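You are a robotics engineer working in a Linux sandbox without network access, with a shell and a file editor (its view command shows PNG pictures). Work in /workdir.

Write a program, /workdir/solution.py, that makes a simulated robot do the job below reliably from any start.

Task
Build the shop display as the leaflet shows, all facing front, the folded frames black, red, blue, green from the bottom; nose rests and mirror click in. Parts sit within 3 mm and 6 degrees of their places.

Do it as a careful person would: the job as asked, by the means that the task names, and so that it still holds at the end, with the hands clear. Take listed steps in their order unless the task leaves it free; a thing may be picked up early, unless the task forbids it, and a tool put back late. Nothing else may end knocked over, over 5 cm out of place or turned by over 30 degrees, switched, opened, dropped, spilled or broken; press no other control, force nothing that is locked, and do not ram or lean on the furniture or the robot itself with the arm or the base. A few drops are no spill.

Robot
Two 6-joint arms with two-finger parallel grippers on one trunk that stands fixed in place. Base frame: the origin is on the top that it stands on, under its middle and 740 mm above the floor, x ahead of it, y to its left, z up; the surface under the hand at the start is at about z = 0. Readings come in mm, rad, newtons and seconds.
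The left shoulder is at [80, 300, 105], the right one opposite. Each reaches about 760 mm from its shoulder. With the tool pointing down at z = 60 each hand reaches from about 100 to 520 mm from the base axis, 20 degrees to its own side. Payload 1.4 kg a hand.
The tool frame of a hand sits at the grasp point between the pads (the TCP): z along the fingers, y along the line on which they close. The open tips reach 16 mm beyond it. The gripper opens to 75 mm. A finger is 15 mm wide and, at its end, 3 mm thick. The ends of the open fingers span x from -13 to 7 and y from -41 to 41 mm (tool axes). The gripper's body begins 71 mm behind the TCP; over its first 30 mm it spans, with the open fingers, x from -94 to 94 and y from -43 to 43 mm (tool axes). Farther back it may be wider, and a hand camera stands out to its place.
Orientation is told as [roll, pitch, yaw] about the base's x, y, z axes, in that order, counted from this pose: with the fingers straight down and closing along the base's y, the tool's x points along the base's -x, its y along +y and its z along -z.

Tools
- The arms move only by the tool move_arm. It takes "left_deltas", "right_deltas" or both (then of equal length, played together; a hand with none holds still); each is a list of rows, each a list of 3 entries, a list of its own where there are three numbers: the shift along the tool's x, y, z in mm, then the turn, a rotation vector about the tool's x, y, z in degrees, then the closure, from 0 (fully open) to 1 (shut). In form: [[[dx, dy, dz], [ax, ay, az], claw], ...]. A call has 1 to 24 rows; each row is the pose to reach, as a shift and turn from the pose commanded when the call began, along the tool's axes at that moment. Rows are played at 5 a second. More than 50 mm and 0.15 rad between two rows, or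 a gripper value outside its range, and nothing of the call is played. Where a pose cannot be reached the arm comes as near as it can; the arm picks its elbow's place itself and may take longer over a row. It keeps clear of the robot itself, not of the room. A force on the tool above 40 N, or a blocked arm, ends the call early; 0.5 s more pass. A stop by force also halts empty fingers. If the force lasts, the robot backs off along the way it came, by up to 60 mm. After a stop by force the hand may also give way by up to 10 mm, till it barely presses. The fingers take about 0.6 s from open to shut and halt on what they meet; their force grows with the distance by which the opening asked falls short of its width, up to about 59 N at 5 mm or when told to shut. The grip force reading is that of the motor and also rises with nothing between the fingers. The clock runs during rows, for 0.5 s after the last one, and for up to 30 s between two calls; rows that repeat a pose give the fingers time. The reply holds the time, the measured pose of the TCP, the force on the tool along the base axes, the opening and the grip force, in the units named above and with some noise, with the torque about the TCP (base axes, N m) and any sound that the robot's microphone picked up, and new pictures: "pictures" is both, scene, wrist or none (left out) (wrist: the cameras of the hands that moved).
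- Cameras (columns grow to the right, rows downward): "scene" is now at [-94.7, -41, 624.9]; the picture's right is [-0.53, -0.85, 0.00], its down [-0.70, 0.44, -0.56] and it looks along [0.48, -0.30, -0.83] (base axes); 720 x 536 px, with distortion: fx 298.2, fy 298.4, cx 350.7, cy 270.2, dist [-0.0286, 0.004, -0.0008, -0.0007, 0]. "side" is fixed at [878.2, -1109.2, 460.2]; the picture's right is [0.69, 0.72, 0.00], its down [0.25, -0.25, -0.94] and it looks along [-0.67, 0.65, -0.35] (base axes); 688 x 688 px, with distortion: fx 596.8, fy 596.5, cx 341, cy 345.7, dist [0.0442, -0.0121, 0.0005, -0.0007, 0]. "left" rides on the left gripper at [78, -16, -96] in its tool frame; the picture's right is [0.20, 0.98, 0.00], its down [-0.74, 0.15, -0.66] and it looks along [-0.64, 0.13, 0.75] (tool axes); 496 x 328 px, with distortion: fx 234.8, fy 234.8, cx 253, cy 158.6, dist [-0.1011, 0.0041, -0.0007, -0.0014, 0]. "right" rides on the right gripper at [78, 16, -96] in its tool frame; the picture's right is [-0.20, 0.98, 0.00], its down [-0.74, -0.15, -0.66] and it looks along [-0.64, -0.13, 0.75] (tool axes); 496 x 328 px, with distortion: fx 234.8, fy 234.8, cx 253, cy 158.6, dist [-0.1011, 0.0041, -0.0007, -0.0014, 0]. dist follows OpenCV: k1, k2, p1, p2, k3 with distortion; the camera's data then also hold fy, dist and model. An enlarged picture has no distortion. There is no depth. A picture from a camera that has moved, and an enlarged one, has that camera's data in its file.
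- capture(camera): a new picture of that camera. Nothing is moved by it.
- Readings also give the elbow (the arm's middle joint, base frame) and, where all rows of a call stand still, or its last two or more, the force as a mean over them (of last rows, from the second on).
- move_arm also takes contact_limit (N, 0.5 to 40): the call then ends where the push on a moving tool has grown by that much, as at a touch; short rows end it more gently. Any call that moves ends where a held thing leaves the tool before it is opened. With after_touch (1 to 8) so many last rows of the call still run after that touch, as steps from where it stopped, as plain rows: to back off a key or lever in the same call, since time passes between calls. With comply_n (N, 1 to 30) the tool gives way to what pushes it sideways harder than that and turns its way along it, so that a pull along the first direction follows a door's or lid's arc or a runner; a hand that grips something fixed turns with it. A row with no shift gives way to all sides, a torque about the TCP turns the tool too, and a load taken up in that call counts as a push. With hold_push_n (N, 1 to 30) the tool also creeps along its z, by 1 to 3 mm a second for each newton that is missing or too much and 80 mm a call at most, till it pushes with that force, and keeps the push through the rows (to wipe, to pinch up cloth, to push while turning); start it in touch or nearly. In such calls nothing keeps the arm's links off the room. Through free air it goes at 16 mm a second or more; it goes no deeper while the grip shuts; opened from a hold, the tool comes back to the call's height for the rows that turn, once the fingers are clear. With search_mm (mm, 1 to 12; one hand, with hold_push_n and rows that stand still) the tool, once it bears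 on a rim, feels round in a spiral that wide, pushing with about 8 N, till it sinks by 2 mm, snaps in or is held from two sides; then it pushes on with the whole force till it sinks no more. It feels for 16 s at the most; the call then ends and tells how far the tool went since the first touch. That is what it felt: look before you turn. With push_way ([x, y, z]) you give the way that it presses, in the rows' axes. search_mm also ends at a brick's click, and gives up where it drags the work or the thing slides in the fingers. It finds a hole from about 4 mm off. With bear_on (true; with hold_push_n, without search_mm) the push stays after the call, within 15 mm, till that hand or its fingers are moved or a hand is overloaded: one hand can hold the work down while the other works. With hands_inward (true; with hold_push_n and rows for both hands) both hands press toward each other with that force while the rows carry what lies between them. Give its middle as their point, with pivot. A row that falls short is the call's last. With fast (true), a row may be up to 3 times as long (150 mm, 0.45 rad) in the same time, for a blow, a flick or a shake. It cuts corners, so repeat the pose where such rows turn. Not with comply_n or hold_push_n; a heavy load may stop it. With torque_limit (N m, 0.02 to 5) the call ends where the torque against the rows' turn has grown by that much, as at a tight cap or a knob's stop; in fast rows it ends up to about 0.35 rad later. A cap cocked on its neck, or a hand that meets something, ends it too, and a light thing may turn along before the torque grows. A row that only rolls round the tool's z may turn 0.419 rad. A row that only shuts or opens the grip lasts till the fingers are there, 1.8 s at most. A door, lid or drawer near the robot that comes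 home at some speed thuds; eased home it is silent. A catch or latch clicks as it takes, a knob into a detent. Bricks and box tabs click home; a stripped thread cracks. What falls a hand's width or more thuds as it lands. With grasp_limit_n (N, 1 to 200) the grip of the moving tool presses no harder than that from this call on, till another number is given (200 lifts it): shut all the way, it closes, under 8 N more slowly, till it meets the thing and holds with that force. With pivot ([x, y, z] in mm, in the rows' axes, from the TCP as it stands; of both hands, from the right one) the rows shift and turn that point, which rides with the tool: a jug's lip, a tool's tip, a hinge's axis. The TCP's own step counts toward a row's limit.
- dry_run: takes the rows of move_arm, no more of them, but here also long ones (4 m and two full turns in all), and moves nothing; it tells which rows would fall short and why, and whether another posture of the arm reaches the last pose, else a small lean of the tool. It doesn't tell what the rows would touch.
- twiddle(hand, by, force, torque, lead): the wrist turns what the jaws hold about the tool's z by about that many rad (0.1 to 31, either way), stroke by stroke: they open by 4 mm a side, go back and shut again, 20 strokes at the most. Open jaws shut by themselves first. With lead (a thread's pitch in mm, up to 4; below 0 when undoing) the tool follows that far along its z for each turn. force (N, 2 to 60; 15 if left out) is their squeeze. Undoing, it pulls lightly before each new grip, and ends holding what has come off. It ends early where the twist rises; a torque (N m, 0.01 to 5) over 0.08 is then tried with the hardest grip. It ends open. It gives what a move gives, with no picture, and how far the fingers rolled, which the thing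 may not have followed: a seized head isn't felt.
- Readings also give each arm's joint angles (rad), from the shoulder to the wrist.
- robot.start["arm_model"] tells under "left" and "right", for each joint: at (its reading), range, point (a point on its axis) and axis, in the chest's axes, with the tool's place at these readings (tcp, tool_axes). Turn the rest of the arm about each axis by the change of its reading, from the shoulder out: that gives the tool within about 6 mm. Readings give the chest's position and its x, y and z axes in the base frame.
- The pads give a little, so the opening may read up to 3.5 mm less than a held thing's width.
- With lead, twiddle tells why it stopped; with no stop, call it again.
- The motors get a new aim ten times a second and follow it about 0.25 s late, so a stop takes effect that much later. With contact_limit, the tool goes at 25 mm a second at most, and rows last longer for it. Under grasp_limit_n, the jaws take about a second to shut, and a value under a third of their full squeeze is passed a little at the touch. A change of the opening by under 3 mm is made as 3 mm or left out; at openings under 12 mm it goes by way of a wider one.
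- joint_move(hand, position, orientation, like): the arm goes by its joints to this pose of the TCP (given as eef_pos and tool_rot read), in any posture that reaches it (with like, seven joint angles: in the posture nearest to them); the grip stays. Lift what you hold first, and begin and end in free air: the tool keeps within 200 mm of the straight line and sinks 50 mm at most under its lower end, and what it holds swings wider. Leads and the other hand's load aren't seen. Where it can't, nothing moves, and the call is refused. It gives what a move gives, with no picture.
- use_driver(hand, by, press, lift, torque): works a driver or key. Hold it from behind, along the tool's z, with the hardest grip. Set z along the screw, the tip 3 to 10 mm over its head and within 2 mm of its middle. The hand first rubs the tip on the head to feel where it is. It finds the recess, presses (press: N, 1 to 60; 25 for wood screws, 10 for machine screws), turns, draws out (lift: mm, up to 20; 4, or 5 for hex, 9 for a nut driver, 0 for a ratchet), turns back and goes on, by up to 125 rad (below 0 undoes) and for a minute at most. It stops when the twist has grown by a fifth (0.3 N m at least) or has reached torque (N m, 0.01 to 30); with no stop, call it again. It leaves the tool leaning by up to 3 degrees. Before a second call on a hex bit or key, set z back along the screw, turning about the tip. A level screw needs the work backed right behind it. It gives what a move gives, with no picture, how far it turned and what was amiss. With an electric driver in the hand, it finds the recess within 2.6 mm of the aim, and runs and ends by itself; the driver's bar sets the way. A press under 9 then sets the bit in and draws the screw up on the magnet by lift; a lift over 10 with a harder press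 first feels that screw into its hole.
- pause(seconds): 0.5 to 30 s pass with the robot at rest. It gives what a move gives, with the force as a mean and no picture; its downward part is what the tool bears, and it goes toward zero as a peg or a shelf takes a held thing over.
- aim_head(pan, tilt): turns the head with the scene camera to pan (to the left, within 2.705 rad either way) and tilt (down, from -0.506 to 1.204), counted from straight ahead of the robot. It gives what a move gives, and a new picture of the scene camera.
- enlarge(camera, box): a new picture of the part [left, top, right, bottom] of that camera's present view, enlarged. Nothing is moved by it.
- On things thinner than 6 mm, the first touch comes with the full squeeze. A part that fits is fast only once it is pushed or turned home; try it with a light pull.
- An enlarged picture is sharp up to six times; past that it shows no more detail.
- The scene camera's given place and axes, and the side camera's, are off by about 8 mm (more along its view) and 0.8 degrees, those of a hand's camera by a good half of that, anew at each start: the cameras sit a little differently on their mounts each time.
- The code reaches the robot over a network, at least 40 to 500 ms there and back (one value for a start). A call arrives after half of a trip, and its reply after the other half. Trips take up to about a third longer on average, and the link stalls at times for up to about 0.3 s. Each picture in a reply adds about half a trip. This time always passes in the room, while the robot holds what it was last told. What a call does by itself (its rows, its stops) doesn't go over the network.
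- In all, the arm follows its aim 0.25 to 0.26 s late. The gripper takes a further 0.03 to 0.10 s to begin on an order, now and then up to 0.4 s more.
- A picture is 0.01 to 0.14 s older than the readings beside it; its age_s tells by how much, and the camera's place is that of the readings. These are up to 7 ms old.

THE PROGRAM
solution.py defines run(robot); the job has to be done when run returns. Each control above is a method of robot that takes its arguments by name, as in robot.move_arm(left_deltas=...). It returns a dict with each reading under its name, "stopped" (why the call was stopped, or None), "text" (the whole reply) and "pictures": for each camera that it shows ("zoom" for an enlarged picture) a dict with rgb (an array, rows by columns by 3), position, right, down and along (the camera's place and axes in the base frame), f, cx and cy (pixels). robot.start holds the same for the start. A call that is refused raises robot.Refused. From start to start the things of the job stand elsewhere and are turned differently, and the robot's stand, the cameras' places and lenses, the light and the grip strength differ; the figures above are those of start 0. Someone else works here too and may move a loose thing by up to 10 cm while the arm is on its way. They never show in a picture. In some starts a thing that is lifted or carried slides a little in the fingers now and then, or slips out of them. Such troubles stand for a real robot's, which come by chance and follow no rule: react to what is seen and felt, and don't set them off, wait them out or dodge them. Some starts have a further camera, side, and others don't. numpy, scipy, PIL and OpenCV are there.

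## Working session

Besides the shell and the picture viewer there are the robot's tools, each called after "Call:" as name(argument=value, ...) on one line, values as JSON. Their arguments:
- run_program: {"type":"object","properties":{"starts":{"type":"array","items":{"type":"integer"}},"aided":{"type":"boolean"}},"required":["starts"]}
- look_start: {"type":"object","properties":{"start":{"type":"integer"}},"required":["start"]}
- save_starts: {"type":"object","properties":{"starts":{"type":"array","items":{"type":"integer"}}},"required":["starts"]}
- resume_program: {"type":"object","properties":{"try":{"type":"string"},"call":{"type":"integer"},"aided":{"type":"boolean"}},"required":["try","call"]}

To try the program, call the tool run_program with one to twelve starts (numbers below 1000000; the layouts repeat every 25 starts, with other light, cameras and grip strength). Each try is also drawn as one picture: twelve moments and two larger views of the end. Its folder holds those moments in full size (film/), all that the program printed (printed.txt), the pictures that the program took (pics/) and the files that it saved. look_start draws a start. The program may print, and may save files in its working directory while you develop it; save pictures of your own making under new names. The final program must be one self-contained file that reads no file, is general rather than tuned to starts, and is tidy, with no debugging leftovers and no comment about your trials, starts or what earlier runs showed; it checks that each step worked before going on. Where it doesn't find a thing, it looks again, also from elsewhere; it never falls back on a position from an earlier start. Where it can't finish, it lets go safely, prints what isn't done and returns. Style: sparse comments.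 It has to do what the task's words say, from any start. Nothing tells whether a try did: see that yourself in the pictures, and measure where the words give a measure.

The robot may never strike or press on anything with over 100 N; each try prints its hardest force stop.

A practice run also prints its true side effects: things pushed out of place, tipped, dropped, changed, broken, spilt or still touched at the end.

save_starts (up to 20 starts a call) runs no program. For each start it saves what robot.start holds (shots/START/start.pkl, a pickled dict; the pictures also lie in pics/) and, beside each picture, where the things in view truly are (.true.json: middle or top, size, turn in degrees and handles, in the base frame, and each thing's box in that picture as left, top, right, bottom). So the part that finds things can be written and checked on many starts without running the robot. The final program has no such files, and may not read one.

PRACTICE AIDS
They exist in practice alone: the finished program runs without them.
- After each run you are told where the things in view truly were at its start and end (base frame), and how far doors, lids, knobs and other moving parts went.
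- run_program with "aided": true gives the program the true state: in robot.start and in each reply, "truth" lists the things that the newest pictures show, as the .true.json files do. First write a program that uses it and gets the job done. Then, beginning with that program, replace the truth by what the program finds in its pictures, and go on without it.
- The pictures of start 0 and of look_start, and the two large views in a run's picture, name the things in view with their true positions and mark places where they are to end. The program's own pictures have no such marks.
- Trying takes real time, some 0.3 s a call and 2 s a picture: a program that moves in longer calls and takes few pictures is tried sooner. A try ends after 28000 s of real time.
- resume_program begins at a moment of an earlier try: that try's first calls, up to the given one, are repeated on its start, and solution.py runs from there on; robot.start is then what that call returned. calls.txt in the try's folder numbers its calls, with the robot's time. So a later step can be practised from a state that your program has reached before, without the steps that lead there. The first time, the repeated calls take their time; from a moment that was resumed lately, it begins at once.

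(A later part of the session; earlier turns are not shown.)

Call:
run_program(starts=[162,163,164,165,166,167,168,169,170,171,172,173])

```text
start 162: the program ran to its end; ended at 1811 s after 1014 calls; force stops 0; side effects: none; picture: runs/040_start162/film.png
truly, at the start (base frame, mm): display plinth middle [299.0, -319.0, 10.0], turned 84.0 degrees; stepped side panel middle [283.0, -558.0, 91.0], turned 90.0 degrees; stepped side panel middle [283.0, -502.0, 91.0], turned 90.0 degrees; display shelf middle [422.0, -54.0, 6.0], turned 98.0 degrees; new square frame middle [238.0, -714.0, 21.0], turned 97.0 degrees; display shelf middle [346.0, -54.0, 6.0], turned 92.0 degrees; new oval frame middle [436.0, -663.0, 20.0], turned 96.0 degrees; display shelf middle [277.0, -71.0, 6.0], turned 87.0 degrees; new round frame middle [190.0, -705.0, 23.0], turned 81.0 degrees; display shelf middle [191.0, -72.0, 6.0], turned 93.0 degrees; new square frame middle [296.0, -732.0, 21.0], turned 104.0 degrees; header board middle [115.0, -65.0, 38.0], turned 90.0 degrees; name plate middle [115.0, -685.0, 21.0], turned 90.0 degrees; nose rest middle [205.0, 95.0, 20.0], turned 90.0 degrees; nose rest middle [270.0, 95.0, 20.0], turned 90.0 degrees; nose rest middle [335.0, 95.0, 20.0], turned 90.0 degrees
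truly, at the end (base frame, mm): display plinth middle [314.0, -340.0, 10.0], turned 92.0 degrees; stepped side panel middle [305.0, -438.0, 95.0], turned 92.0 degrees; stepped side panel middle [300.0, -272.0, 95.0], turned 92.0 degrees; display shelf middle [407.0, -352.0, 42.0], turned 92.0 degrees; new square frame middle [415.0, -352.0, 63.0], turned 92.0 degrees; display shelf middle [350.0, -353.0, 72.0], turned 92.0 degrees; new oval frame middle [357.0, -353.0, 92.0], turned 92.0 degrees; display shelf middle [291.0, -356.0, 102.0], turned 92.0 degrees; new round frame middle [299.0, -356.0, 125.0], turned 92.0 degrees; display shelf middle [233.0, -357.0, 132.0], turned 92.0 degrees; new square frame middle [241.0, -358.0, 153.0], turned 92.0 degrees; header board middle [186.0, -358.0, 194.0], turned 92.0 degrees; name plate middle [446.0, -351.0, 25.0], turned 92.0 degrees; nose rest middle [303.0, -355.0, 108.0], turned 91.0 degrees; nose rest middle [362.0, -353.0, 78.0], turned 92.0 degrees; nose rest middle [419.0, -351.0, 48.0], turned 92.0 degrees
the display is built

start 163: the program ran to its end; ended at 1691 s after 972 calls; force stops 0; side effects: none; picture: runs/040_start163/film.png
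truly, at the start (base frame, mm): display plinth middle [301.0, -347.0, 10.0], turned 90.0 degrees; stepped side panel middle [283.0, -558.0, 91.0], turned 90.0 degrees; stepped side panel middle [283.0, -502.0, 91.0], turned 90.0 degrees; display shelf middle [433.0, -45.0, 6.0], turned 92.0 degrees; new square frame middle [303.0, -684.0, 21.0], turned 81.0 degrees; display shelf middle [342.0, -78.0, 6.0], turned 100.0 degrees; new oval frame middle [426.0, -723.0, 20.0], turned 99.0 degrees; display shelf middle [262.0, -60.0, 6.0], turned 90.0 degrees; new round frame middle [205.0, -706.0, 23.0], turned 76.0 degrees; display shelf middle [172.0, -79.0, 6.0], turned 93.0 degrees; new square frame middle [360.0, -672.0, 21.0], turned 80.0 degrees; header board middle [115.0, -65.0, 38.0], turned 90.0 degrees; name plate middle [115.0, -685.0, 21.0], turned 90.0 degrees; nose rest middle [205.0, 95.0, 20.0], turned 90.0 degrees; nose rest middle [270.0, 95.0, 20.0], turned 90.0 degrees; nose rest middle [335.0, 95.0, 20.0], turned 90.0 degrees
truly, at the end (base frame, mm): display plinth middle [301.0, -347.0, 10.0], turned 90.0 degrees; stepped side panel middle [290.0, -445.0, 95.0], turned 90.0 degrees; stepped side panel middle [290.0, -279.0, 95.0], turned 90.0 degrees; display shelf middle [395.0, -361.0, 42.0], turned 90.0 degrees; new square frame middle [403.0, -362.0, 63.0], turned 89.0 degrees; display shelf middle [336.0, -362.0, 72.0], turned 90.0 degrees; new oval frame middle [344.0, -362.0, 92.0], turned 90.0 degrees; display shelf middle [221.0, -361.0, 132.0], turned 90.0 degrees; new round frame middle [286.0, -362.0, 125.0], turned 90.0 degrees; display shelf middle [279.0, -361.0, 102.0], turned 90.0 degrees; new square frame middle [228.0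, -361.0, 153.0], turned 90.0 degrees; header board middle [173.0, -362.0, 194.0], turned 90.0 degrees; name plate middle [433.0, -362.0, 25.0], turned 90.0 degrees; nose rest middle [348.0, -362.0, 78.0], turned 90.0 degrees; nose rest middle [407.0, -361.0, 48.0], turned 90.0 degrees; nose rest middle [291.0, -361.0, 108.0], turned 90.0 degrees
the display is built

start 164: the program ran to its end; ended at 1913 s after 975 calls; force stops 0; side effects: none; picture: runs/040_start164/film.png
truly, at the start (base frame, mm): display plinth middle [301.0, -311.0, 10.0], turned 85.0 degrees; stepped side panel middle [283.0, -558.0, 91.0], turned 90.0 degrees; stepped side panel middle [283.0, -502.0, 91.0], turned 90.0 degrees; display shelf middle [401.0, -57.0, 6.0], turned 91.0 degrees; new square frame middle [266.0, -690.0, 21.0], turned 90.0 degrees; display shelf middle [338.0, -46.0, 6.0], turned 90.0 degrees; new oval frame middle [445.0, -658.0, 20.0], turned 92.0 degrees; display shelf middle [265.0, -56.0, 6.0], turned 90.0 degrees; new round frame middle [159.0, -711.0, 23.0], turned 84.0 degrees; display shelf middle [177.0, -54.0, 6.0], turned 89.0 degrees; new square frame middle [330.0, -663.0, 21.0], turned 98.0 degrees; header board middle [115.0, -65.0, 38.0], turned 90.0 degrees; name plate middle [115.0, -685.0, 21.0], turned 90.0 degrees; nose rest middle [205.0, 95.0, 20.0], turned 90.0 degrees; nose rest middle [270.0, 95.0, 20.0], turned 90.0 degrees; nose rest middle [335.0, 95.0, 20.0], turned 90.0 degrees
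truly, at the end (base frame, mm): display plinth middle [310.0, -346.0, 10.0], turned 92.0 degrees; stepped side panel middle [302.0, -445.0, 95.0], turned 92.0 degrees; stepped side panel middle [296.0, -279.0, 95.0], turned 92.0 degrees; display shelf middle [404.0, -358.0, 42.0], turned 92.0 degrees; new square frame middle [412.0, -358.0, 63.0], turned 92.0 degrees; display shelf middle [346.0, -360.0, 72.0], turned 92.0 degrees; new oval frame middle [354.0, -360.0, 92.0], turned 92.0 degrees; display shelf middle [288.0, -362.0, 102.0], turned 92.0 degrees; new round frame middle [295.0, -362.0, 125.0], turned 92.0 degrees; display shelf middle [230.0, -364.0, 132.0], turned 92.0 degrees; new square frame middle [238.0, -363.0, 153.0], turned 92.0 degrees; header board middle [183.0, -366.0, 194.0], turned 92.0 degrees; name plate middle [442.0, -357.0, 25.0], turned 92.0 degrees; nose rest middle [358.0, -359.0, 78.0], turned 92.0 degrees; nose rest middle [416.0, -357.0, 48.0], turned 92.0 degrees; nose rest middle [242.0, -364.0, 138.0], turned 91.0 degrees
trouble: the right arm was stopped: stopped in row 7 (right hand): the held thing left the tool; the commanded pose is now the measured one
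the display is built

start 165: the program ran to its end; ended at 1923 s after 997 calls; force stops 0; side effects: none; picture: runs/040_start165/film.png
truly, at the start (base frame, mm): display plinth middle [310.0, -307.0, 10.0], turned 86.0 degrees; stepped side panel middle [283.0, -558.0, 91.0], turned 90.0 degrees; stepped side panel middle [283.0, -502.0, 91.0], turned 90.0 degrees; display shelf middle [433.0, -42.0, 6.0], turned 86.0 degrees; new square frame middle [250.0, -698.0, 21.0], turned 94.0 degrees; display shelf middle [339.0, -65.0, 6.0], turned 88.0 degrees; new oval frame middle [387.0, -740.0, 20.0], turned 118.0 degrees; display shelf middle [262.0, -43.0, 6.0], turned 94.0 degrees; new round frame middle [179.0, -723.0, 23.0], turned 84.0 degrees; display shelf middle [177.0, -63.0, 6.0], turned 85.0 degrees; new square frame middle [298.0, -681.0, 21.0], turned 95.0 degrees; header board middle [115.0, -65.0, 38.0], turned 90.0 degrees; name plate middle [115.0, -685.0, 21.0], turned 90.0 degrees; nose rest middle [205.0, 95.0, 20.0], turned 90.0 degrees; nose rest middle [270.0, 95.0, 20.0], turned 90.0 degrees; nose rest middle [335.0, 95.0, 20.0], turned 90.0 degrees
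truly, at the end (base frame, mm): display plinth middle [309.0, -345.0, 10.0], turned 91.0 degrees; stepped side panel middle [295.0, -277.0, 95.0], turned 91.0 degrees; stepped side panel middle [299.0, -443.0, 95.0], turned 91.0 degrees; display shelf middle [402.0, -357.0, 42.0], turned 91.0 degrees; new square frame middle [410.0, -358.0, 63.0], turned 91.0 degrees; display shelf middle [344.0, -359.0, 72.0], turned 91.0 degrees; new oval frame middle [351.0, -359.0, 92.0], turned 91.0 degrees; display shelf middle [286.0, -360.0, 102.0], turned 91.0 degrees; new round frame middle [293.0, -359.0, 125.0], turned 91.0 degrees; display shelf middle [228.0, -361.0, 132.0], turned 91.0 degrees; new square frame middle [235.0, -361.0, 153.0], turned 91.0 degrees; header board middle [181.0, -362.0, 194.0], turned 91.0 degrees; name plate middle [441.0, -357.0, 25.0], turned 91.0 degrees; nose rest middle [356.0, -359.0, 78.0], turned 91.0 degrees; nose rest middle [414.0, -357.0, 48.0], turned 91.0 degrees; nose rest middle [240.0, -361.0, 138.0], turned 90.0 degrees
the display is built

start 166: the program ran to its end; ended at 2008 s after 1096 calls; force stops 1, the hardest at 40 N; side effects: none; picture: runs/040_start166/film.png
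truly, at the start (base frame, mm): display plinth middle [281.0, -314.0, 10.0], turned 94.0 degrees; stepped side panel middle [283.0, -558.0, 91.0], turned 90.0 degrees; stepped side panel middle [283.0, -502.0, 91.0], turned 90.0 degrees; display shelf middle [415.0, -51.0, 6.0], turned 79.0 degrees; new square frame middle [285.0, -696.0, 21.0], turned 92.0 degrees; display shelf middle [331.0, -59.0, 6.0], turned 92.0 degrees; new oval frame middle [429.0, -727.0, 20.0], turned 87.0 degrees; display shelf middle [262.0, -60.0, 6.0], turned 90.0 degrees; new round frame middle [203.0, -699.0, 23.0], turned 64.0 degrees; display shelf middle [177.0, -67.0, 6.0], turned 86.0 degrees; new square frame middle [367.0, -703.0, 21.0], turned 98.0 degrees; header board middle [115.0, -65.0, 38.0], turned 90.0 degrees; name plate middle [115.0, -685.0, 21.0], turned 90.0 degrees; nose rest middle [205.0, 95.0, 20.0], turned 90.0 degrees; nose rest middle [270.0, 95.0, 20.0], turned 90.0 degrees; nose rest middle [335.0, 95.0, 20.0], turned 90.0 degrees
truly, at the end (base frame, mm): display plinth middle [297.0, -337.0, 10.0], turned 91.0 degrees; stepped side panel middle [283.0, -269.0, 95.0], turned 91.0 degrees; stepped side panel middle [287.0, -435.0, 95.0], turned 91.0 degrees; display shelf middle [390.0, -349.0, 42.0], turned 91.0 degrees; new square frame middle [397.0, -349.0, 63.0], turned 91.0 degrees; display shelf middle [332.0, -351.0, 72.0], turned 91.0 degrees; new oval frame middle [339.0, -351.0, 92.0], turned 91.0 degrees; display shelf middle [274.0, -352.0, 102.0], turned 91.0 degrees; new round frame middle [281.0, -351.0, 125.0], turned 92.0 degrees; display shelf middle [216.0, -353.0, 132.0], turned 92.0 degrees; new square frame middle [223.0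, -353.0, 153.0], turned 91.0 degrees; header board middle [168.0, -355.0, 194.0], turned 91.0 degrees; name plate middle [429.0, -349.0, 25.0], turned 91.0 degrees; nose rest middle [344.0, -351.0, 78.0], turned 91.0 degrees; nose rest middle [402.0, -349.0, 48.0], turned 92.0 degrees; nose rest middle [228.0, -353.0, 138.0], turned 91.0 degrees
trouble: the right arm was stopped: stopped in row 2 (right hand): the force on the tool passed its limit at 40 N (the readings are from after the stop); the commanded pose is now the measured one
trouble: no clear way for the left arm
the display is built

start 167: the program ran to its end; ended at 525 s after 230 calls; force stops 0; side effects: none; picture: runs/040_start167/film.png
truly, at the start (base frame, mm): display plinth middle [300.0, -317.0, 10.0], turned 86.0 degrees; stepped side panel middle [283.0, -558.0, 91.0], turned 90.0 degrees; stepped side panel middle [283.0, -502.0, 91.0], turned 90.0 degrees; display shelf middle [403.0, -70.0, 6.0], turned 87.0 degrees; new square frame middle [165.0, -681.0, 21.0], turned 99.0 degrees; display shelf middle [331.0, -41.0, 6.0], turned 90.0 degrees; new oval frame middle [421.0, -666.0, 20.0], turned 98.0 degrees; display shelf middle [260.0, -41.0, 6.0], turned 92.0 degrees; new round frame middle [230.0, -687.0, 23.0], turned 102.0 degrees; display shelf middle [190.0, -59.0, 6.0], turned 94.0 degrees; new square frame middle [333.0, -674.0, 21.0], turned 63.0 degrees; header board middle [115.0, -65.0, 38.0], turned 90.0 degrees; name plate middle [115.0, -685.0, 21.0], turned 90.0 degrees; nose rest middle [205.0, 95.0, 20.0], turned 90.0 degrees; nose rest middle [270.0, 95.0, 20.0], turned 90.0 degrees; nose rest middle [335.0, 95.0, 20.0], turned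 90.0 degrees
truly, at the end (base frame, mm): display plinth middle [300.0, -338.0, 10.0], turned 91.0 degrees; stepped side panel middle [287.0, -271.0, 95.0], turned 91.0 degrees; stepped side panel middle [290.0, -437.0, 95.0], turned 91.0 degrees; display shelf middle [394.0, -352.0, 42.0], turned 91.0 degrees; new square frame middle [165.0, -681.0, 21.0], turned 99.0 degrees; display shelf middle [336.0, -353.0, 72.0], turned 91.0 degrees; new oval frame middle [421.0, -666.0, 20.0], turned 98.0 degrees; display shelf middle [263.0, -103.0, 6.0], turned 92.0 degrees; new round frame middle [230.0, -687.0, 23.0], turned 102.0 degrees; display shelf middle [190.0, -59.0, 6.0], turned 94.0 degrees; new square frame middle [333.0, -674.0, 21.0], turned 63.0 degrees; header board middle [115.0, -65.0, 38.0], turned 90.0 degrees; name plate middle [115.0, -685.0, 21.0], turned 90.0 degrees; nose rest middle [205.0, 95.0, 20.0], turned 90.0 degrees; nose rest middle [270.0, 95.0, 20.0], turned 90.0 degrees; nose rest middle [335.0, 95.0, 20.0], turned 90.0 degrees
trouble: the shelf is not where it was seen
trouble: no grip reaches the shelf
trouble: no grip reaches the shelf
trouble: no grip reaches the shelf
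trouble: no grip reaches the shelf
trouble: no grip reaches the shelf
trouble: no grip reaches the shelf
gave up
not done: shelf 3, shelf 4, rest 1, rest 2, rest 3, rest 4, plate 1, header 1, mirror 1, frame 1, frame 2, frame 3, frame 4

start 168: the program ran to its end; ended at 2056 s after 956 calls; force stops 0; side effects: none; picture: runs/040_start168/film.png
truly, at the start (base frame, mm): display plinth middle [287.0, -326.0, 10.0], turned 91.0 degrees; stepped side panel middle [283.0, -558.0, 91.0], turned 90.0 degrees; stepped side panel middle [283.0, -502.0, 91.0], turned 90.0 degrees; display shelf middle [431.0, -71.0, 6.0], turned 86.0 degrees; new square frame middle [302.0, -704.0, 21.0], turned 97.0 degrees; display shelf middle [340.0, -46.0, 6.0], turned 96.0 degrees; new oval frame middle [429.0, -716.0, 20.0], turned 92.0 degrees; display shelf middle [251.0, -67.0, 6.0], turned 91.0 degrees; new round frame middle [198.0, -729.0, 23.0], turned 77.0 degrees; display shelf middle [180.0, -78.0, 6.0], turned 95.0 degrees; new square frame middle [377.0, -713.0, 21.0], turned 99.0 degrees; header board middle [115.0, -65.0, 38.0], turned 90.0 degrees; name plate middle [115.0, -685.0, 21.0], turned 90.0 degrees; nose rest middle [205.0, 95.0, 20.0], turned 90.0 degrees; nose rest middle [270.0, 95.0, 20.0], turned 90.0 degrees; nose rest middle [335.0, 95.0, 20.0], turned 90.0 degrees
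truly, at the end (base frame, mm): display plinth middle [295.0, -352.0, 10.0], turned 89.0 degrees; stepped side panel middle [284.0, -284.0, 95.0], turned 89.0 degrees; stepped side panel middle [283.0, -450.0, 95.0], turned 89.0 degrees; display shelf middle [389.0, -369.0, 42.0], turned 89.0 degrees; new square frame middle [396.0, -369.0, 63.0], turned 89.0 degrees; display shelf middle [331.0, -368.0, 72.0], turned 89.0 degrees; new oval frame middle [339.0, -368.0, 92.0], turned 90.0 degrees; display shelf middle [273.0, -367.0, 102.0], turned 89.0 degrees; new round frame middle [280.0, -367.0, 125.0], turned 90.0 degrees; display shelf middle [215.0, -367.0, 132.0], turned 89.0 degrees; new square frame middle [222.0, -367.0, 153.0], turned 89.0 degrees; header board middle [167.0, -366.0, 194.0], turned 89.0 degrees; name plate middle [428.0, -369.0, 25.0], turned 89.0 degrees; nose rest middle [343.0, -368.0, 78.0], turned 89.0 degrees; nose rest middle [401.0, -369.0, 48.0], turned 89.0 degrees; nose rest middle [227.0, -367.0, 138.0], turned 89.0 degrees
the display is built

start 169: the program ran to its end; ended at 1846 s after 956 calls; force stops 0; side effects: none; picture: runs/040_start169/film.png
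truly, at the start (base frame, mm): display plinth middle [312.0, -299.0, 10.0], turned 90.0 degrees; stepped side panel middle [283.0, -558.0, 91.0], turned 90.0 degrees; stepped side panel middle [283.0, -502.0, 91.0], turned 90.0 degrees; display shelf middle [413.0, -59.0, 6.0], turned 99.0 degrees; new square frame middle [261.0, -683.0, 21.0], turned 88.0 degrees; display shelf middle [336.0, -60.0, 6.0], turned 90.0 degrees; new oval frame middle [434.0, -716.0, 20.0], turned 81.0 degrees; display shelf middle [253.0, -57.0, 6.0], turned 89.0 degrees; new round frame middle [210.0, -723.0, 23.0], turned 108.0 degrees; display shelf middle [181.0, -61.0, 6.0], turned 89.0 degrees; new square frame middle [365.0, -671.0, 21.0], turned 90.0 degrees; header board middle [115.0, -65.0, 38.0], turned 90.0 degrees; name plate middle [115.0, -685.0, 21.0], turned 90.0 degrees; nose rest middle [205.0, 95.0, 20.0], turned 90.0 degrees; nose rest middle [270.0, 95.0, 20.0], turned 90.0 degrees; nose rest middle [335.0, 95.0, 20.0], turned 90.0 degrees
truly, at the end (base frame, mm): display plinth middle [312.0, -330.0, 10.0], turned 92.0 degrees; stepped side panel middle [304.0, -428.0, 95.0], turned 92.0 degrees; stepped side panel middle [297.0, -262.0, 95.0], turned 92.0 degrees; display shelf middle [406.0, -341.0, 42.0], turned 92.0 degrees; new square frame middle [414.0, -341.0, 63.0], turned 92.0 degrees; display shelf middle [347.0, -343.0, 72.0], turned 92.0 degrees; new oval frame middle [355.0, -344.0, 92.0], turned 93.0 degrees; display shelf middle [290.0, -345.0, 102.0], turned 92.0 degrees; new round frame middle [297.0, -345.0, 125.0], turned 92.0 degrees; display shelf middle [232.0, -348.0, 132.0], turned 92.0 degrees; new square frame middle [239.0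, -348.0, 153.0], turned 93.0 degrees; header board middle [185.0, -350.0, 194.0], turned 93.0 degrees; name plate middle [444.0, -340.0, 25.0], turned 92.0 degrees; nose rest middle [302.0, -345.0, 108.0], turned 92.0 degrees; nose rest middle [418.0, -341.0, 48.0], turned 92.0 degrees; nose rest middle [244.0, -347.0, 138.0], turned 92.0 degrees
trouble: the red is not where it was put
the display is built

start 170: the program ran to its end; ended at 2139 s after 1042 calls; force stops 0; side effects: none; picture: runs/040_start170/film.png
truly, at the start (base frame, mm): display plinth middle [309.0, -319.0, 10.0], turned 94.0 degrees; stepped side panel middle [283.0, -558.0, 91.0], turned 90.0 degrees; stepped side panel middle [283.0, -502.0, 91.0], turned 90.0 degrees; display shelf middle [430.0, -57.0, 6.0], turned 91.0 degrees; new square frame middle [311.0, -671.0, 21.0], turned 85.0 degrees; display shelf middle [332.0, -60.0, 6.0], turned 87.0 degrees; new oval frame middle [404.0, -737.0, 20.0], turned 103.0 degrees; display shelf middle [258.0, -59.0, 6.0], turned 89.0 degrees; new round frame middle [235.0, -731.0, 23.0], turned 93.0 degrees; display shelf middle [191.0, -46.0, 6.0], turned 90.0 degrees; new square frame middle [355.0, -687.0, 21.0], turned 89.0 degrees; header board middle [115.0, -65.0, 38.0], turned 90.0 degrees; name plate middle [115.0, -685.0, 21.0], turned 90.0 degrees; nose rest middle [205.0, 95.0, 20.0], turned 90.0 degrees; nose rest middle [270.0, 95.0, 20.0], turned 90.0 degrees; nose rest middle [335.0, 95.0, 20.0], turned 90.0 degrees
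truly, at the end (base frame, mm): display plinth middle [309.0, -319.0, 10.0], turned 94.0 degrees; stepped side panel middle [303.0, -418.0, 95.0], turned 94.0 degrees; stepped side panel middle [292.0, -252.0, 95.0], turned 94.0 degrees; display shelf middle [402.0, -328.0, 42.0], turned 94.0 degrees; new square frame middle [410.0, -327.0, 63.0], turned 94.0 degrees; display shelf middle [345.0, -332.0, 72.0], turned 94.0 degrees; new oval frame middle [352.0, -332.0, 92.0], turned 94.0 degrees; display shelf middle [287.0, -336.0, 102.0], turned 94.0 degrees; new round frame middle [294.0, -335.0, 125.0], turned 94.0 degrees; display shelf middle [229.0, -339.0, 132.0], turned 94.0 degrees; new square frame middle [237.0, -338.0, 153.0], turned 94.0 degrees; header board middle [183.0, -342.0, 194.0], turned 94.0 degrees; name plate middle [441.0, -325.0, 25.0], turned 94.0 degrees; nose rest middle [357.0, -331.0, 78.0], turned 93.0 degrees; nose rest middle [414.0, -327.0, 48.0], turned 93.0 degrees; nose rest middle [241.0, -338.0, 138.0], turned 94.0 degrees
the display is built

start 171: the program ran to its end; ended at 1709 s after 940 calls; force stops 0; side effects: none; picture: runs/040_start171/film.png
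truly, at the start (base frame, mm): display plinth middle [301.0, -319.0, 10.0], turned 92.0 degrees; stepped side panel middle [283.0, -558.0, 91.0], turned 90.0 degrees; stepped side panel middle [283.0, -502.0, 91.0], turned 90.0 degrees; display shelf middle [419.0, -46.0, 6.0], turned 99.0 degrees; new square frame middle [296.0, -709.0, 21.0], turned 92.0 degrees; display shelf middle [334.0, -56.0, 6.0], turned 97.0 degrees; new oval frame middle [434.0, -725.0, 20.0], turned 101.0 degrees; display shelf middle [260.0, -68.0, 6.0], turned 88.0 degrees; new round frame middle [187.0, -699.0, 23.0], turned 117.0 degrees; display shelf middle [194.0, -63.0, 6.0], turned 92.0 degrees; new square frame middle [371.0, -719.0, 21.0], turned 104.0 degrees; header board middle [115.0, -65.0, 38.0], turned 90.0 degrees; name plate middle [115.0, -685.0, 21.0], turned 90.0 degrees; nose rest middle [205.0, 95.0, 20.0], turned 90.0 degrees; nose rest middle [270.0, 95.0, 20.0], turned 90.0 degrees; nose rest middle [335.0, 95.0, 20.0], turned 90.0 degrees
truly, at the end (base frame, mm): display plinth middle [309.0, -345.0, 10.0], turned 92.0 degrees; stepped side panel middle [302.0, -443.0, 95.0], turned 92.0 degrees; stepped side panel middle [295.0, -277.0, 95.0], turned 92.0 degrees; display shelf middle [403.0, -356.0, 42.0], turned 92.0 degrees; new square frame middle [411.0, -355.0, 63.0], turned 93.0 degrees; display shelf middle [346.0, -358.0, 72.0], turned 92.0 degrees; new oval frame middle [353.0, -358.0, 92.0], turned 92.0 degrees; display shelf middle [288.0, -360.0, 102.0], turned 92.0 degrees; new round frame middle [295.0, -360.0, 125.0], turned 92.0 degrees; display shelf middle [230.0, -362.0, 132.0], turned 92.0 degrees; new square frame middle [237.0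, -364.0, 153.0], turned 92.0 degrees; header board middle [182.0, -364.0, 194.0], turned 92.0 degrees; name plate middle [442.0, -354.0, 25.0], turned 92.0 degrees; nose rest middle [358.0, -358.0, 78.0], turned 92.0 degrees; nose rest middle [415.0, -356.0, 48.0], turned 92.0 degrees; nose rest middle [242.0, -362.0, 138.0], turned 92.0 degrees
the display is built

start 172: the program ran to its end; ended at 1993 s after 1026 calls; force stops 0; side effects: none; picture: runs/040_start172/film.png
truly, at the start (base frame, mm): display plinth middle [282.0, -318.0, 10.0], turned 96.0 degrees; stepped side panel middle [283.0, -558.0, 91.0], turned 90.0 degrees; stepped side panel middle [283.0, -502.0, 91.0], turned 90.0 degrees; display shelf middle [437.0, -63.0, 6.0], turned 90.0 degrees; new square frame middle [291.0, -684.0, 21.0], turned 97.0 degrees; display shelf middle [332.0, -65.0, 6.0], turned 93.0 degrees; new oval frame middle [412.0, -663.0, 20.0], turned 97.0 degrees; display shelf middle [262.0, -50.0, 6.0], turned 93.0 degrees; new round frame middle [228.0, -685.0, 23.0], turned 99.0 degrees; display shelf middle [182.0, -64.0, 6.0], turned 98.0 degrees; new square frame middle [357.0, -710.0, 21.0], turned 81.0 degrees; header board middle [115.0, -65.0, 38.0], turned 90.0 degrees; name plate middle [115.0, -685.0, 21.0], turned 90.0 degrees; nose rest middle [205.0, 95.0, 20.0], turned 90.0 degrees; nose rest middle [270.0, 95.0, 20.0], turned 90.0 degrees; nose rest middle [335.0, 95.0, 20.0], turned 90.0 degrees
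truly, at the end (base frame, mm): display plinth middle [282.0, -318.0, 10.0], turned 96.0 degrees; stepped side panel middle [264.0, -252.0, 95.0], turned 96.0 degrees; stepped side panel middle [280.0, -417.0, 95.0], turned 96.0 degrees; display shelf middle [262.0, -335.0, 102.0], turned 96.0 degrees; new square frame middle [384.0, -324.0, 63.0], turned 96.0 degrees; display shelf middle [377.0, -324.0, 42.0], turned 95.0 degrees; new oval frame middle [327.0, -329.0, 92.0], turned 96.0 degrees; display shelf middle [204.0, -341.0, 132.0], turned 96.0 degrees; new round frame middle [269.0, -335.0, 125.0], turned 96.0 degrees; display shelf middle [319.0, -330.0, 72.0], turned 96.0 degrees; new square frame middle [211.0, -340.0, 153.0], turned 96.0 degrees; header board middle [157.0, -345.0, 194.0], turned 96.0 degrees; name plate middle [416.0, -321.0, 25.0], turned 96.0 degrees; nose rest middle [331.0, -329.0, 78.0], turned 95.0 degrees; nose rest middle [389.0, -323.0, 48.0], turned 95.0 degrees; nose rest middle [216.0, -339.0, 138.0], turned 96.0 degrees
the display is built

start 173: the program ran to its end; ended at 1933 s after 1068 calls; force stops 0; side effects: none; picture: runs/040_start173/film.png
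truly, at the start (base frame, mm): display plinth middle [279.0, -327.0, 10.0], turned 84.0 degrees; stepped side panel middle [283.0, -558.0, 91.0], turned 90.0 degrees; stepped side panel middle [283.0, -502.0, 91.0], turned 90.0 degrees; display shelf middle [429.0, -68.0, 6.0], turned 94.0 degrees; new square frame middle [285.0, -731.0, 21.0], turned 72.0 degrees; display shelf middle [330.0, -50.0, 6.0], turned 90.0 degrees; new oval frame middle [432.0, -710.0, 20.0], turned 77.0 degrees; display shelf middle [262.0, -51.0, 6.0], turned 90.0 degrees; new round frame middle [198.0, -676.0, 23.0], turned 99.0 degrees; display shelf middle [201.0, -44.0, 6.0], turned 91.0 degrees; new square frame middle [350.0, -679.0, 21.0], turned 79.0 degrees; header board middle [115.0, -65.0, 38.0], turned 90.0 degrees; name plate middle [115.0, -685.0, 21.0], turned 90.0 degrees; nose rest middle [205.0, 95.0, 20.0], turned 90.0 degrees; nose rest middle [270.0, 95.0, 20.0], turned 90.0 degrees; nose rest middle [335.0, 95.0, 20.0], turned 90.0 degrees
truly, at the end (base frame, mm): display plinth middle [295.0, -350.0, 10.0], turned 91.0 degrees; stepped side panel middle [282.0, -282.0, 95.0], turned 91.0 degrees; stepped side panel middle [284.0, -448.0, 95.0], turned 91.0 degrees; display shelf middle [388.0, -363.0, 42.0], turned 91.0 degrees; new square frame middle [396.0, -363.0, 63.0], turned 91.0 degrees; display shelf middle [330.0, -364.0, 72.0], turned 91.0 degrees; new oval frame middle [338.0, -365.0, 92.0], turned 90.0 degrees; display shelf middle [272.0, -365.0, 102.0], turned 91.0 degrees; new round frame middle [279.0, -365.0, 125.0], turned 91.0 degrees; display shelf middle [214.0, -366.0, 132.0], turned 91.0 degrees; new square frame middle [222.0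, -366.0, 153.0], turned 91.0 degrees; header board middle [167.0, -366.0, 194.0], turned 91.0 degrees; name plate middle [427.0, -362.0, 25.0], turned 91.0 degrees; nose rest middle [342.0, -364.0, 78.0], turned 91.0 degrees; nose rest middle [400.0, -363.0, 48.0], turned 91.0 degrees; nose rest middle [226.0, -366.0, 138.0], turned 91.0 degrees
the display is built
```

```bash
cd /workdir; python exp/sum.py 040 2>/dev/null | head -80; cat exp/say.sh; cat exp/lib.py; grep -v "look " runs/040_start167/say.txt | tail -30
```

```text
## 040_start162
 [0 expectstri] [0 calibrate] [18 panel0]hs [60 panel1]hDDDDDDs [121 shelf0]hs [161 shelf1]hhs [207 shelf2]hs [247 shelf3]hs [284 rest0]hpppS [333 rest1]hpppS
[378 rest2]hhppS [438 rest3]hppppS [493 expectblac] [493 plate0] {527 found 1 black [ 227.8 -716.88 -0. ] 6.97}  {536 found 1 blue [ 180.59 -709.73 0.01] -8.77}  {550 found 2 red [ 427.06 -666.56 -0.01] 5.87}  {551 found 2 green [ 285.6 -733.8 0. ] 14.01} hs
[597 stage0] [597 stage1] Rhs [638 stage2] [638 stage3] [638 header0]hhs [731 mirror0]hppppS [778 frame0]hs [824 frame1]hhhs [892 frame2]hs [934 frame3]hhs
[993 review]True 1.09 0.59True 0.52 0.17True 0.90 0.56True 0.73 0.66True 1.28 0.72
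## 040_start163
 [0 expectstri] [0 calibrate] [18 panel0]hs [57 panel1]hs [92 shelf0]hs [139 shelf1]hs [179 shelf2]hs [217 shelf3]hs [252 rest0]hppS [295 rest1]hppppS [336 rest2]hpppS
[383 rest3]hpppS [428 expectblac] [428 plate0] {462 found 1 black [ 300.64 -691.04 0.01] -9.59}  {464 found 1 red [ 422.88 -730.64 -0.02] 8.06}  {465 found 1 blue [ 201.39 -711.44 -0.01] -14.72}  {466 found 1 green [ 357.24 -680.31 -0.01] -11.18} hs
[517 stage0] [517 stage1] Rhs [560 stage2] [560 stage3] Rhs [601 header0]hhhhhhs [731 mirror0] held[-1.3 -3.8 0.5 | -1.0 0.3 -0.8]hppS [782 frame0]hs [825 frame1]hs
[865 frame2]hs [907 frame3]hs [951 review]True 1.07 2.66True 0.63 0.58True 0.54 0.45True 0.94 0.65True 1.10 0.34
## 040_start164
 [0 expectstri] [0 calibrate] [18 panel0]hs [54 panel1]hDDDDDDDs [121 shelf0]hs [158 shelf1] !176 the right arm was stopped: stopped in row 7 (right hand): the held thi!  {185 found 0 shelf [ 378.93 -121.15 0.11] -2.87} hs
[226 shelf2]hs [266 shelf3]hs [305 rest0]hppS [349 rest1]hppppS [389 rest2]hpppS [435 rest3]hppS [477 expectblac] [477 plate0] {513 found 1 black [ 265.63 -688.76 0.01] -0.05}  {514 found 1 red [ 444.8 -655.97 -0.01] 2.40}  {515 found 1 blue [ 158.04 -711.41 -0. ] -6.06}  {516 found 1 green [ 329.82 -660.73 0.02] 8.43} hs
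[566 stage0] [566 stage1] Rhs [606 stage2] [606 stage3] [606 header0]hhhhhs [719 mirror0]hppppS [765 frame0]hs [809 frame1]hs [850 frame2]hs [896 frame3]hs
[954 review]True 0.49 0.39True 0.46 0.11True 0.69 0.23True 1.05 0.63True 1.18 0.32
## 040_start165
 [0 expectstri] [0 calibrate] [18 panel0]hs [64 panel1]hDDDDDDDs [130 shelf0]hs [166 shelf1]hs [201 shelf2]hs [236 shelf3]hs [277 rest0]hppppS [323 rest1]hppppS
[372 rest2]hppS [422 rest3]hppppps {476 tamp} ppppppp {500 tamp} ppppp [524 expectblac] [524 plate0] {558 found 1 black [ 274.53 -696.58 0. ] 4.27}  {560 found 1 red [ 412.07 -734.64 -0. ] 29.33}  {561 found 1 blue [ 203.4 -723.48 -0. ] -5.53}  {562 found 1 green [ 321.88 -678.51 0.02] 5.35} hs
[647 stage0] [647 stage1] [647 stage2] [647 stage3] [647 header0]hhs [718 mirror0]hppppS [767 frame0]hs [820 frame1]hs [871 frame2]hhs [931 frame3]hs [976 review]True 0.52 0.44True 0.72 0.09True 0.88 0.46True 1.05 0.27True 0.98 0.59
## 040_start166
 [0 expectstri] [0 calibrate] [18 panel0]hs [58 panel1]hDDDDDs [118 shelf0]hs [165 shelf1]hs [207 shelf2]hs [248 shelf3]hs [292 rest0]hppppS [340 rest1] !358 the right arm was stopped: stopped in row 2 (right hand): the force on! hppppS
[403 rest2]hppppS [447 rest3]hpppS [493 expectblac] [493 plate0] {527 found 1 black [ 296.17 -695.67 0. ] 3.02}  {529 found 1 red [ 441. -726.66 -0. ] -2.06}  {530 found 1 blue [ 213.29 -700.92 0. ] -25.91}  {531 found 1 green [ 378.15 -701.26 -0.01] 8.96} hhhs
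[614 stage0] [614 stage1] Rhs [655 stage2] [655 stage3] Rhs [696 header0] !742 no clear way for the left arm! hhhs [814 mirror0]hhpppS [873 frame0]hhs [937 frame1]hs
[990 frame2]hs [1034 frame3]hs [1075 review]True 1.20 2.60True 0.23 0.41True 0.61 0.46True 0.83 0.83True 0.86 0.28
## 040_start167
 [0 expectstri] [0 calibrate] [18 panel0]hs [62 panel1]hDDDDDs [124 shelf0]hs [164 shelf1]hs [204 shelf2]? !212 the shelf is not where it was seen!  {217 found 0 shelf [ 270.13 -119.66 -5.6 ] 2.18} ? !224 no grip reaches the shelf!  !225 no grip reaches the shelf!  !226 no grip reaches the shelf!  !227 no grip reaches the shelf!  !228 no grip reaches the shelf!  !229 no grip reaches the shelf!  {229 GAVE UP} 
## 040_start168
 [0 expectstri] [0 calibrate] [18 panel0]hs [61 panel1]hhDDDDDs [126 shelf0]hs [165 shelf1]hs [202 shelf2]hs [237 shelf3]hs [274 rest0]hpppS [315 rest1]hppppS
[360 rest2]hppppS [412 rest3]hpppS [460 expectblac] [460 plate0] {495 found 1 black [ 323.38 -700.94 0.01] 8.57}  {496 found 1 red [ 450.93 -710.29 -0.01] 3.38}  {497 found 1 blue [ 220.6 -729.32 -0. ] -12.12}  {503 found 1 green [ 398.79 -707.82 -0. ] 11.02} hs
[548 stage0] [548 stage1] Rhs [589 stage2] [589 stage3] Rhs [627 header0]hhs [701 mirror0]hppppS [743 frame0]hhs [804 frame1]hs [848 frame2]hs [894 frame3]hs
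[935 review]True 0.11 0.44True 0.27 0.22True 0.83 0.49True 0.58 0.64True 1.29 0.44
## 040_start169
 [0 expectstri] [0 calibrate] [18 panel0]hs [60 panel1]hDDDDDs [120 shelf0]hs [160 shelf1]hs [197 shelf2]hs [233 shelf3]hs [269 rest0]hppppS [318 rest1]hppS
[371 rest2]hpppS [420 rest3]hppS [472 expectblac] [472 plate0] {507 found 1 black [ 256.56 -689.55 0.01] -1.88}  {509 found 1 red [ 429.78 -724.84 -0.02] -9.30}  {510 found 1 blue [ 204.03 -728.54 0.01] 17.55}  {516 found 1 green [ 359.83 -678.69 -0. ] -0.61} hs
[561 stage0] [561 stage1] Rh? !605 the red is not where it was put!  {623 found 1 red [ 214.08 -129.4 -0.32] 90.18}  [628 stage2] [628 stage3] [628 header0]hhs
[712 mirror0]hpppS [749 frame0]hhs [798 frame1]hs [839 frame2]hs [880 frame3]hs [935 review]True 0.62 0.34True 0.66 0.44True 1.02 0.38True 0.56 0.32True 1.10 0.21
## 040_start170
 [0 expectstri] [0 calibrate] [18 panel0]hs [65 panel1]hs [110 shelf0]hs [163 shelf1]hs [209 shelf2]hs [244 shelf3]hs [287 rest0]hhpppS [347 rest1]hppppS
[398 rest2]hpppS [447 rest3]hhhpppS [540 expectblac] [540 plate0] {574 found 1 black [ 309.59 -671.61 0.01] -5.51}  {575 found 1 red [ 402.11 -737.49 -0.02] 13.11}  {578 found 1 blue [ 232.6 -732.19 -0. ] 2.74}  {579 found 1 green [ 352.84 -687.3 -0.02] -1.14} hs
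[624 stage0] [624 stage1] [624 stage2] [624 stage3] [624 header0]hhs [726 mirror0]hppS [790 frame0]hs [846 frame1]hhs [923 frame2]hs [966 frame3]hhs [1021 review]True 1.05 1.91True 0.42 0.31True 1.07 0.37True 0.75 0.51True 0.77 0.22
## 040_start171
 [0 expectstri] [0 calibrate] [18 panel0]hs [53 panel1]hDDDDDs [116 shelf0]hs [154 shelf1]hs [190 shelf2]hs [230 shelf3]hs [269 rest0]hpppS [312 rest1]hhppS
[365 rest2]hpppS [411 rest3]hpppppS [457 expectblac] [457 plate0] {493 found 1 black [ 289.01 -711.9 0. ] 1.55}  {495 found 1 red [ 427.13 -729.93 -0.01] 9.83}  {496 found 1 blue [ 180.71 -698.59 -0. ] 26.14}  {497 found 1 green [ 364.79 -722.57 -0. ] 13.60} hs
[540 stage0] [540 stage1] Rhs [579 stage2] [579 stage3] Rhs [620 header0]hhs [697 mirror0]hppppS [738 frame0]hs [787 frame1]hs [833 frame2]hs [878 frame3]hs
[919 review]True 0.18 0.43True 1.21 0.53True 0.81 0.43True 0.92 0.33True 1.64 0.61
## 040_start172
 [0 expectstri] [0 calibrate] [18 panel0]hs [59 panel1]hs [96 shelf0]hs [135 shelf1]hs [175 shelf2] Rhshs [255 shelf3]hs [294 rest0]hppS [338 rest1]hppppS
[384 rest2]hppS [435 rest3]hpppps {491 tamp} pppp [512 expectblac] [512 plate0] {552 found 1 red [ 439.4 -658.38 -0.01] 8.28}  {563 found 1 green [ 384.87 -707.37 -0.01] -8.39}  {571 found 2 black [ 317.87 -681.76 -0. ] 8.03}  {572 found 2 blue [ 254.89 -683.21 -0. ] 9.47} hs
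[622 stage0] [622 stage1] Rhs [658 stage2] [658 stage3] Rhs [695 header0]hhhs [788 mirror0]hppS [827 frame0]hs [871 frame1]hs [909 frame2]hs [951 frame3]hs
[1005 review]True 0.43 0.38True 0.37 0.42True 0.53 0.40True 0.98 0.64True 0.61 0.86
## 040_start173
 [0 expectstri] [0 calibrate] [18 panel0]hs [71 panel1]hDDDDDDs [138 shelf0]hs [182 shelf1]hs [230 shelf2]hs [274 shelf3]hs [310 rest0]hhppS [374 rest1]hhppS
[441 rest2]hppps {496 tamp} pp [515 rest3]hppS [558 expectblac] [558 plate0] {592 found 1 black [ 304.22 -725.56 -0. ] -17.08}  {593 found 1 red [ 450.72 -701.37 -0.01] -11.81}  {594 found 1 blue [ 215.64 -669.23 0.01] 9.85}  {595 found 1 green [ 367.55 -670.99 -0.01] -9.87} hs
[642 stage0] [642 stage1] Rhs [687 stage2] [687 stage3] Rhs [730 header0]hhhs [813 mirror0]hpppS [857 frame0]hs [908 frame1]hhs [962 frame2]hs [1001 frame3]hs
[1047 review]True 0.24 0.43True 0.56 0.41True 0.99 0.42True 0.65 0.79True 1.09 0.25
#!/bin/bash
# say.sh RUN [from] : compact log; looks show only the least firm bodies
python - "$@" <<'P'
import sys,glob,re
d=glob.glob('/workdir/runs/%s*'%sys.argv[1])[0]; a=int(sys.argv[2]) if len(sys.argv)>2 else 0; b=int(sys.argv[3]) if len(sys.argv)>3 else 9999
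cur=''; n=0
for l in open(d+'/say.txt'):
    w=l.split()
    if w and w[0].isdigit(): n=int(w[0])
    if not a<=n<=b: continue
    if len(w)>2 and w[1] in('plan','grasp'): cur=w[2][:6]
    if len(w)>1 and w[1]=='look':
        it=re.findall(r'(\w+) ?:(\d+)/(\d+)',l)
        print(n,'  look',' '.join('%s:%s/%s'%i for i in it if int(i[1])<50 or (i[0]==cur and cur not in('shelf','rest','panel'))))
    else: print(l.rstrip()[:200])
P
from util import *
import glob as _g
for _f in sorted(_g.glob('/workdir/src/[a-z]_*.py')): exec(compile(open(_f).read(),_f,'exec'))
_s=open('/workdir/exp/vis.py').read(); exec(_s[_s.index('def rectify'):])
class Still:
    class Refused(Exception): pass
    def __init__(s,k): s.start=pickle.load(open(f'/workdir/shots/{k}/start.pkl','rb'))
class Rep:
    def __init__(s,L): s.start=dict(L[0]['r'],pictures={p['kind']:p for p in pics(L[:1])})
def at(rig,L,n):
    r=[e['r'] for e in L if e['n']<=n and 'right_eef_pos' in e['r']][-1]
    for a in rig.arms: a.read(r)
def why(arm,q,width,load=None,but=()):
    rig=arm.rig; names=['upper','fore','wrist','hand','f1','f2','load']
    B=[b for b in rig.bodies() if b not in but and b not in arm.links and arm.hand not in b.line()]
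    O=[(b.name,b.placed()) for b in B]+[('pole',(POLE,np.eye(4))),('behind',(BEHIND,np.eye(4)))]
    out=[]
    for n,p in zip(names,arm.outline(q,width,load)):
        d0=distance([p],[],30); out.append((d0,n,'bench'))
        out+=[(d,n,m) for m,o in O for d in [distance([p],[o],30)] if d<d0]
    return 'm%.2f(J%d) '%(arm.chain.margin(q),1+np.minimum(q-arm.chain.low,arm.chain.high-q).argmin())+' '.join('%s-%s:%.1f'%(n,m,d) for d,n,m in sorted(out)[:4] if d<22)
_s=open('/workdir/exp/dev.py').read(); LOG={}
exec(_s[_s.index('class Logged'):_s.index('import json')]); exec(_s[_s.index('class Saver'):_s.index('def run(')])
def ckpt(run,name='end'):
    return Loader(open(glob.glob(f'/workdir/runs/{run}*/{name}*.pkl')[0],'rb')).load()[0]

_logs={}
def logof(run):
    d=glob.glob(f'/workdir/runs/{run}*')[0]
    if d not in _logs: _logs.clear(); _logs[d]=load(d+'/log.pkl')
    return d,_logs[d]
def state(run,n):
    """rig, views, shown as they were before the look that ended with call n"""
    d,L=logof(run)
    rig,views,shown=Loader(open(f'{d}/state_{n:04d}.pkl','rb')).load()
    for v in views:
        v.rgb=pics([e for e in L if e['n']==v.n and e['r']['pictures']])[0]['rgb']; v.smooth=cv2.GaussianBlur(v.rgb.astype(np.float32),(0,0),0.8)
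    return rig,views,shown
def states(run): return sorted(int(f[-8:-4]) for f in glob.glob(logof(run)[0]+'/state_*.pkl'))
def drawn(fit,views,h=480):
    ims=[]
    for v in views:
        im=v.rgb.copy()
        for m in fit.marks:
            if m.view is v:
                for p,g in zip(v.project(apply(m.body.world(),m.local()))[0],getattr(m,'good',[1]*len(m.edge))):
                    cv2.circle(im,tuple(np.round(p*16).astype(int).tolist()),12,(0,255,255) if g else (255,0,255),-1,cv2.LINE_AA,4)
        ims.append(cv2.resize(im,(int(im.shape[1]*h/im.shape[0]),h),interpolation=cv2.INTER_CUBIC))
    return np.hstack(ims)
def told(fit): return ' '.join('%s:%d,%d/%d'%(b.name[:6],100*fit.firmness(b),100*fit.share(b),fit.laid(b)) for b in fit.support if fit.laid(b)>10)
158 lowered [0.2 -0.2 0.5 | 0.0 -0.0 -0.2] [1.4 0.8 1.6]
164 seated shelf [-0.2 0.2 0.6 | -0.1 -0.2 -0.2] 1.00 
164 == 5 install shelf 1
164 plan shelf 7.00 [333.99 -38.06   0.  ]
176 grasp shelf [-0.5 -0.4 -0.3 | 0.3 -0.3 0.5]
177 closed 43.60
181 held [-0.0 -0.2 -0.3 | -0.2 0.2 0.4]
196 hover 0 [0. 0.] [-0.1 -0.5 0.2 | 0.2 -0.0 -0.0] [0.31 0.29 0.32]
197 dipped [-0.37  0.3  -2.75] [-2.1  0.4 -0.1]
198 lowered [0.2 0.8 0.6 | 0.1 -0.0 0.1] [1.7 0.1 2.1]
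204 seated shelf [-0.0 0.1 0.5 | 0.0 -0.2 -0.1] 1.00 
204 == 6 install shelf 2
204 plan shelf 7.00 [262.33 -38.44   0.08]
212 lost sight shelf
212 trouble the shelf is not where it was seen
217 note found 0 shelf [ 270.13 -119.66   -5.6 ] 2.18
224 lost sight shelf
224 plan shelf 0.50 [ 270.12 -119.65   -5.6 ]
224 trouble no grip reaches the shelf
225 plan shelf 0.50 [ 270.12 -119.65   -5.6 ]
225 trouble no grip reaches the shelf
226 plan shelf 0.50 [ 270.12 -119.65   -5.6 ]
226 trouble no grip reaches the shelf
227 plan shelf 0.50 [ 270.12 -119.65   -5.6 ]
227 trouble no grip reaches the shelf
228 plan shelf 0.50 [ 270.12 -119.65   -5.6 ]
228 trouble no grip reaches the shelf
229 plan shelf 0.50 [ 270.12 -119.65   -5.6 ]
229 trouble no grip reaches the shelf
229 note GAVE UP
```

View /workdir/runs/040_start167/film.png

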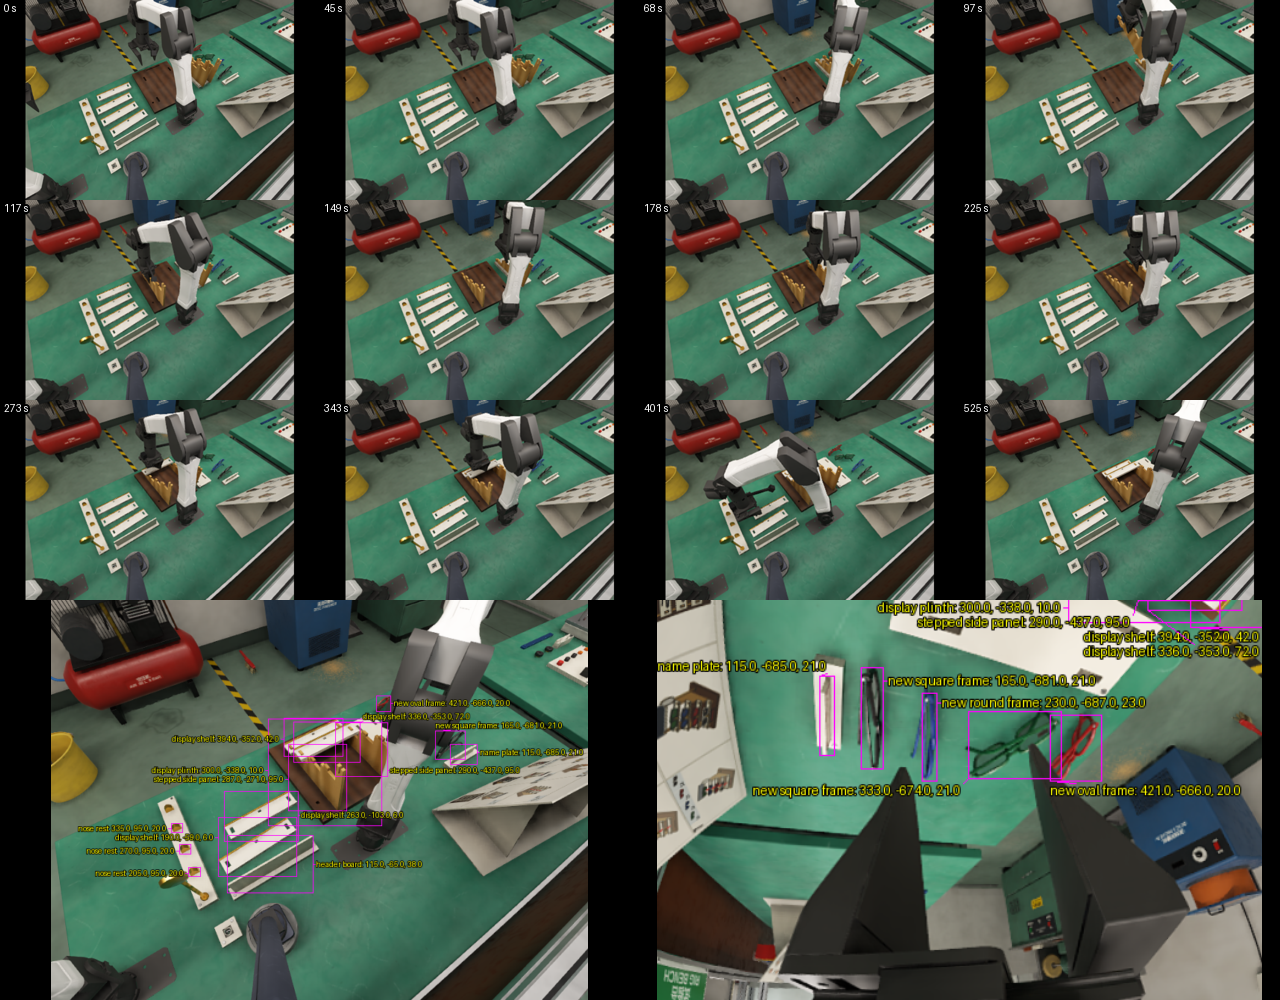

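```bash
cd /workdir; sed -n '/^204 ==/,/^225/p' runs/040_start167/say.txt; ls runs/040_start167 | grep -E "02[12]"; cat exp/lk.py; cd exp; python lk.py 040_start167 212 221 224
```

```text
204 == 6 install shelf 2
204 plan shelf 7.00 [262.33 -38.44   0.08]
209   look 1.0s strip:100/106 rest:100/17 header:96/90 header:75/73 shelf:93/483 shelf:2/403
212   look 1.7s strip:100/106 rest:100/17 header:96/90 header:75/73 shelf:93/483 shelf:3/399
212 lost sight shelf
212 trouble the shelf is not where it was seen
217 note found 0 shelf [ 270.13 -119.66   -5.6 ] 2.18
221   look 2.1s plinth:69/99 header:99/59 shelf:99/315 strip:100/69 panel:97/75 shelf:68/29 shelf:100/57 shelf:29/503
224   look 1.6s plinth:65/99 header:99/59 shelf:99/315 strip:100/69 panel:96/76 shelf:68/29 shelf:100/57 shelf:26/510
224 lost sight shelf
224 plan shelf 0.50 [ 270.12 -119.65   -5.6 ]
224 trouble no grip reaches the shelf
225 plan shelf 0.50 [ 270.12 -119.65   -5.6 ]
log.pkl.0221
look_0212.jpg
look_0221.jpg
look_0224.jpg
state_0212.pkl
state_0221.pkl
state_0224.pkl
import cv2,numpy as np,sys,glob
d=glob.glob(f'/workdir/runs/{sys.argv[1]}*')[0]
ims=[cv2.imread(f'{d}/look_{int(n):04d}.jpg') for n in sys.argv[2:]]
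w=max(i.shape[1] for i in ims)
cv2.imwrite('/workdir/tmp/m.png',np.vstack([cv2.copyMakeBorder(i,0,0,0,w-i.shape[1],0) for i in ims]))
```

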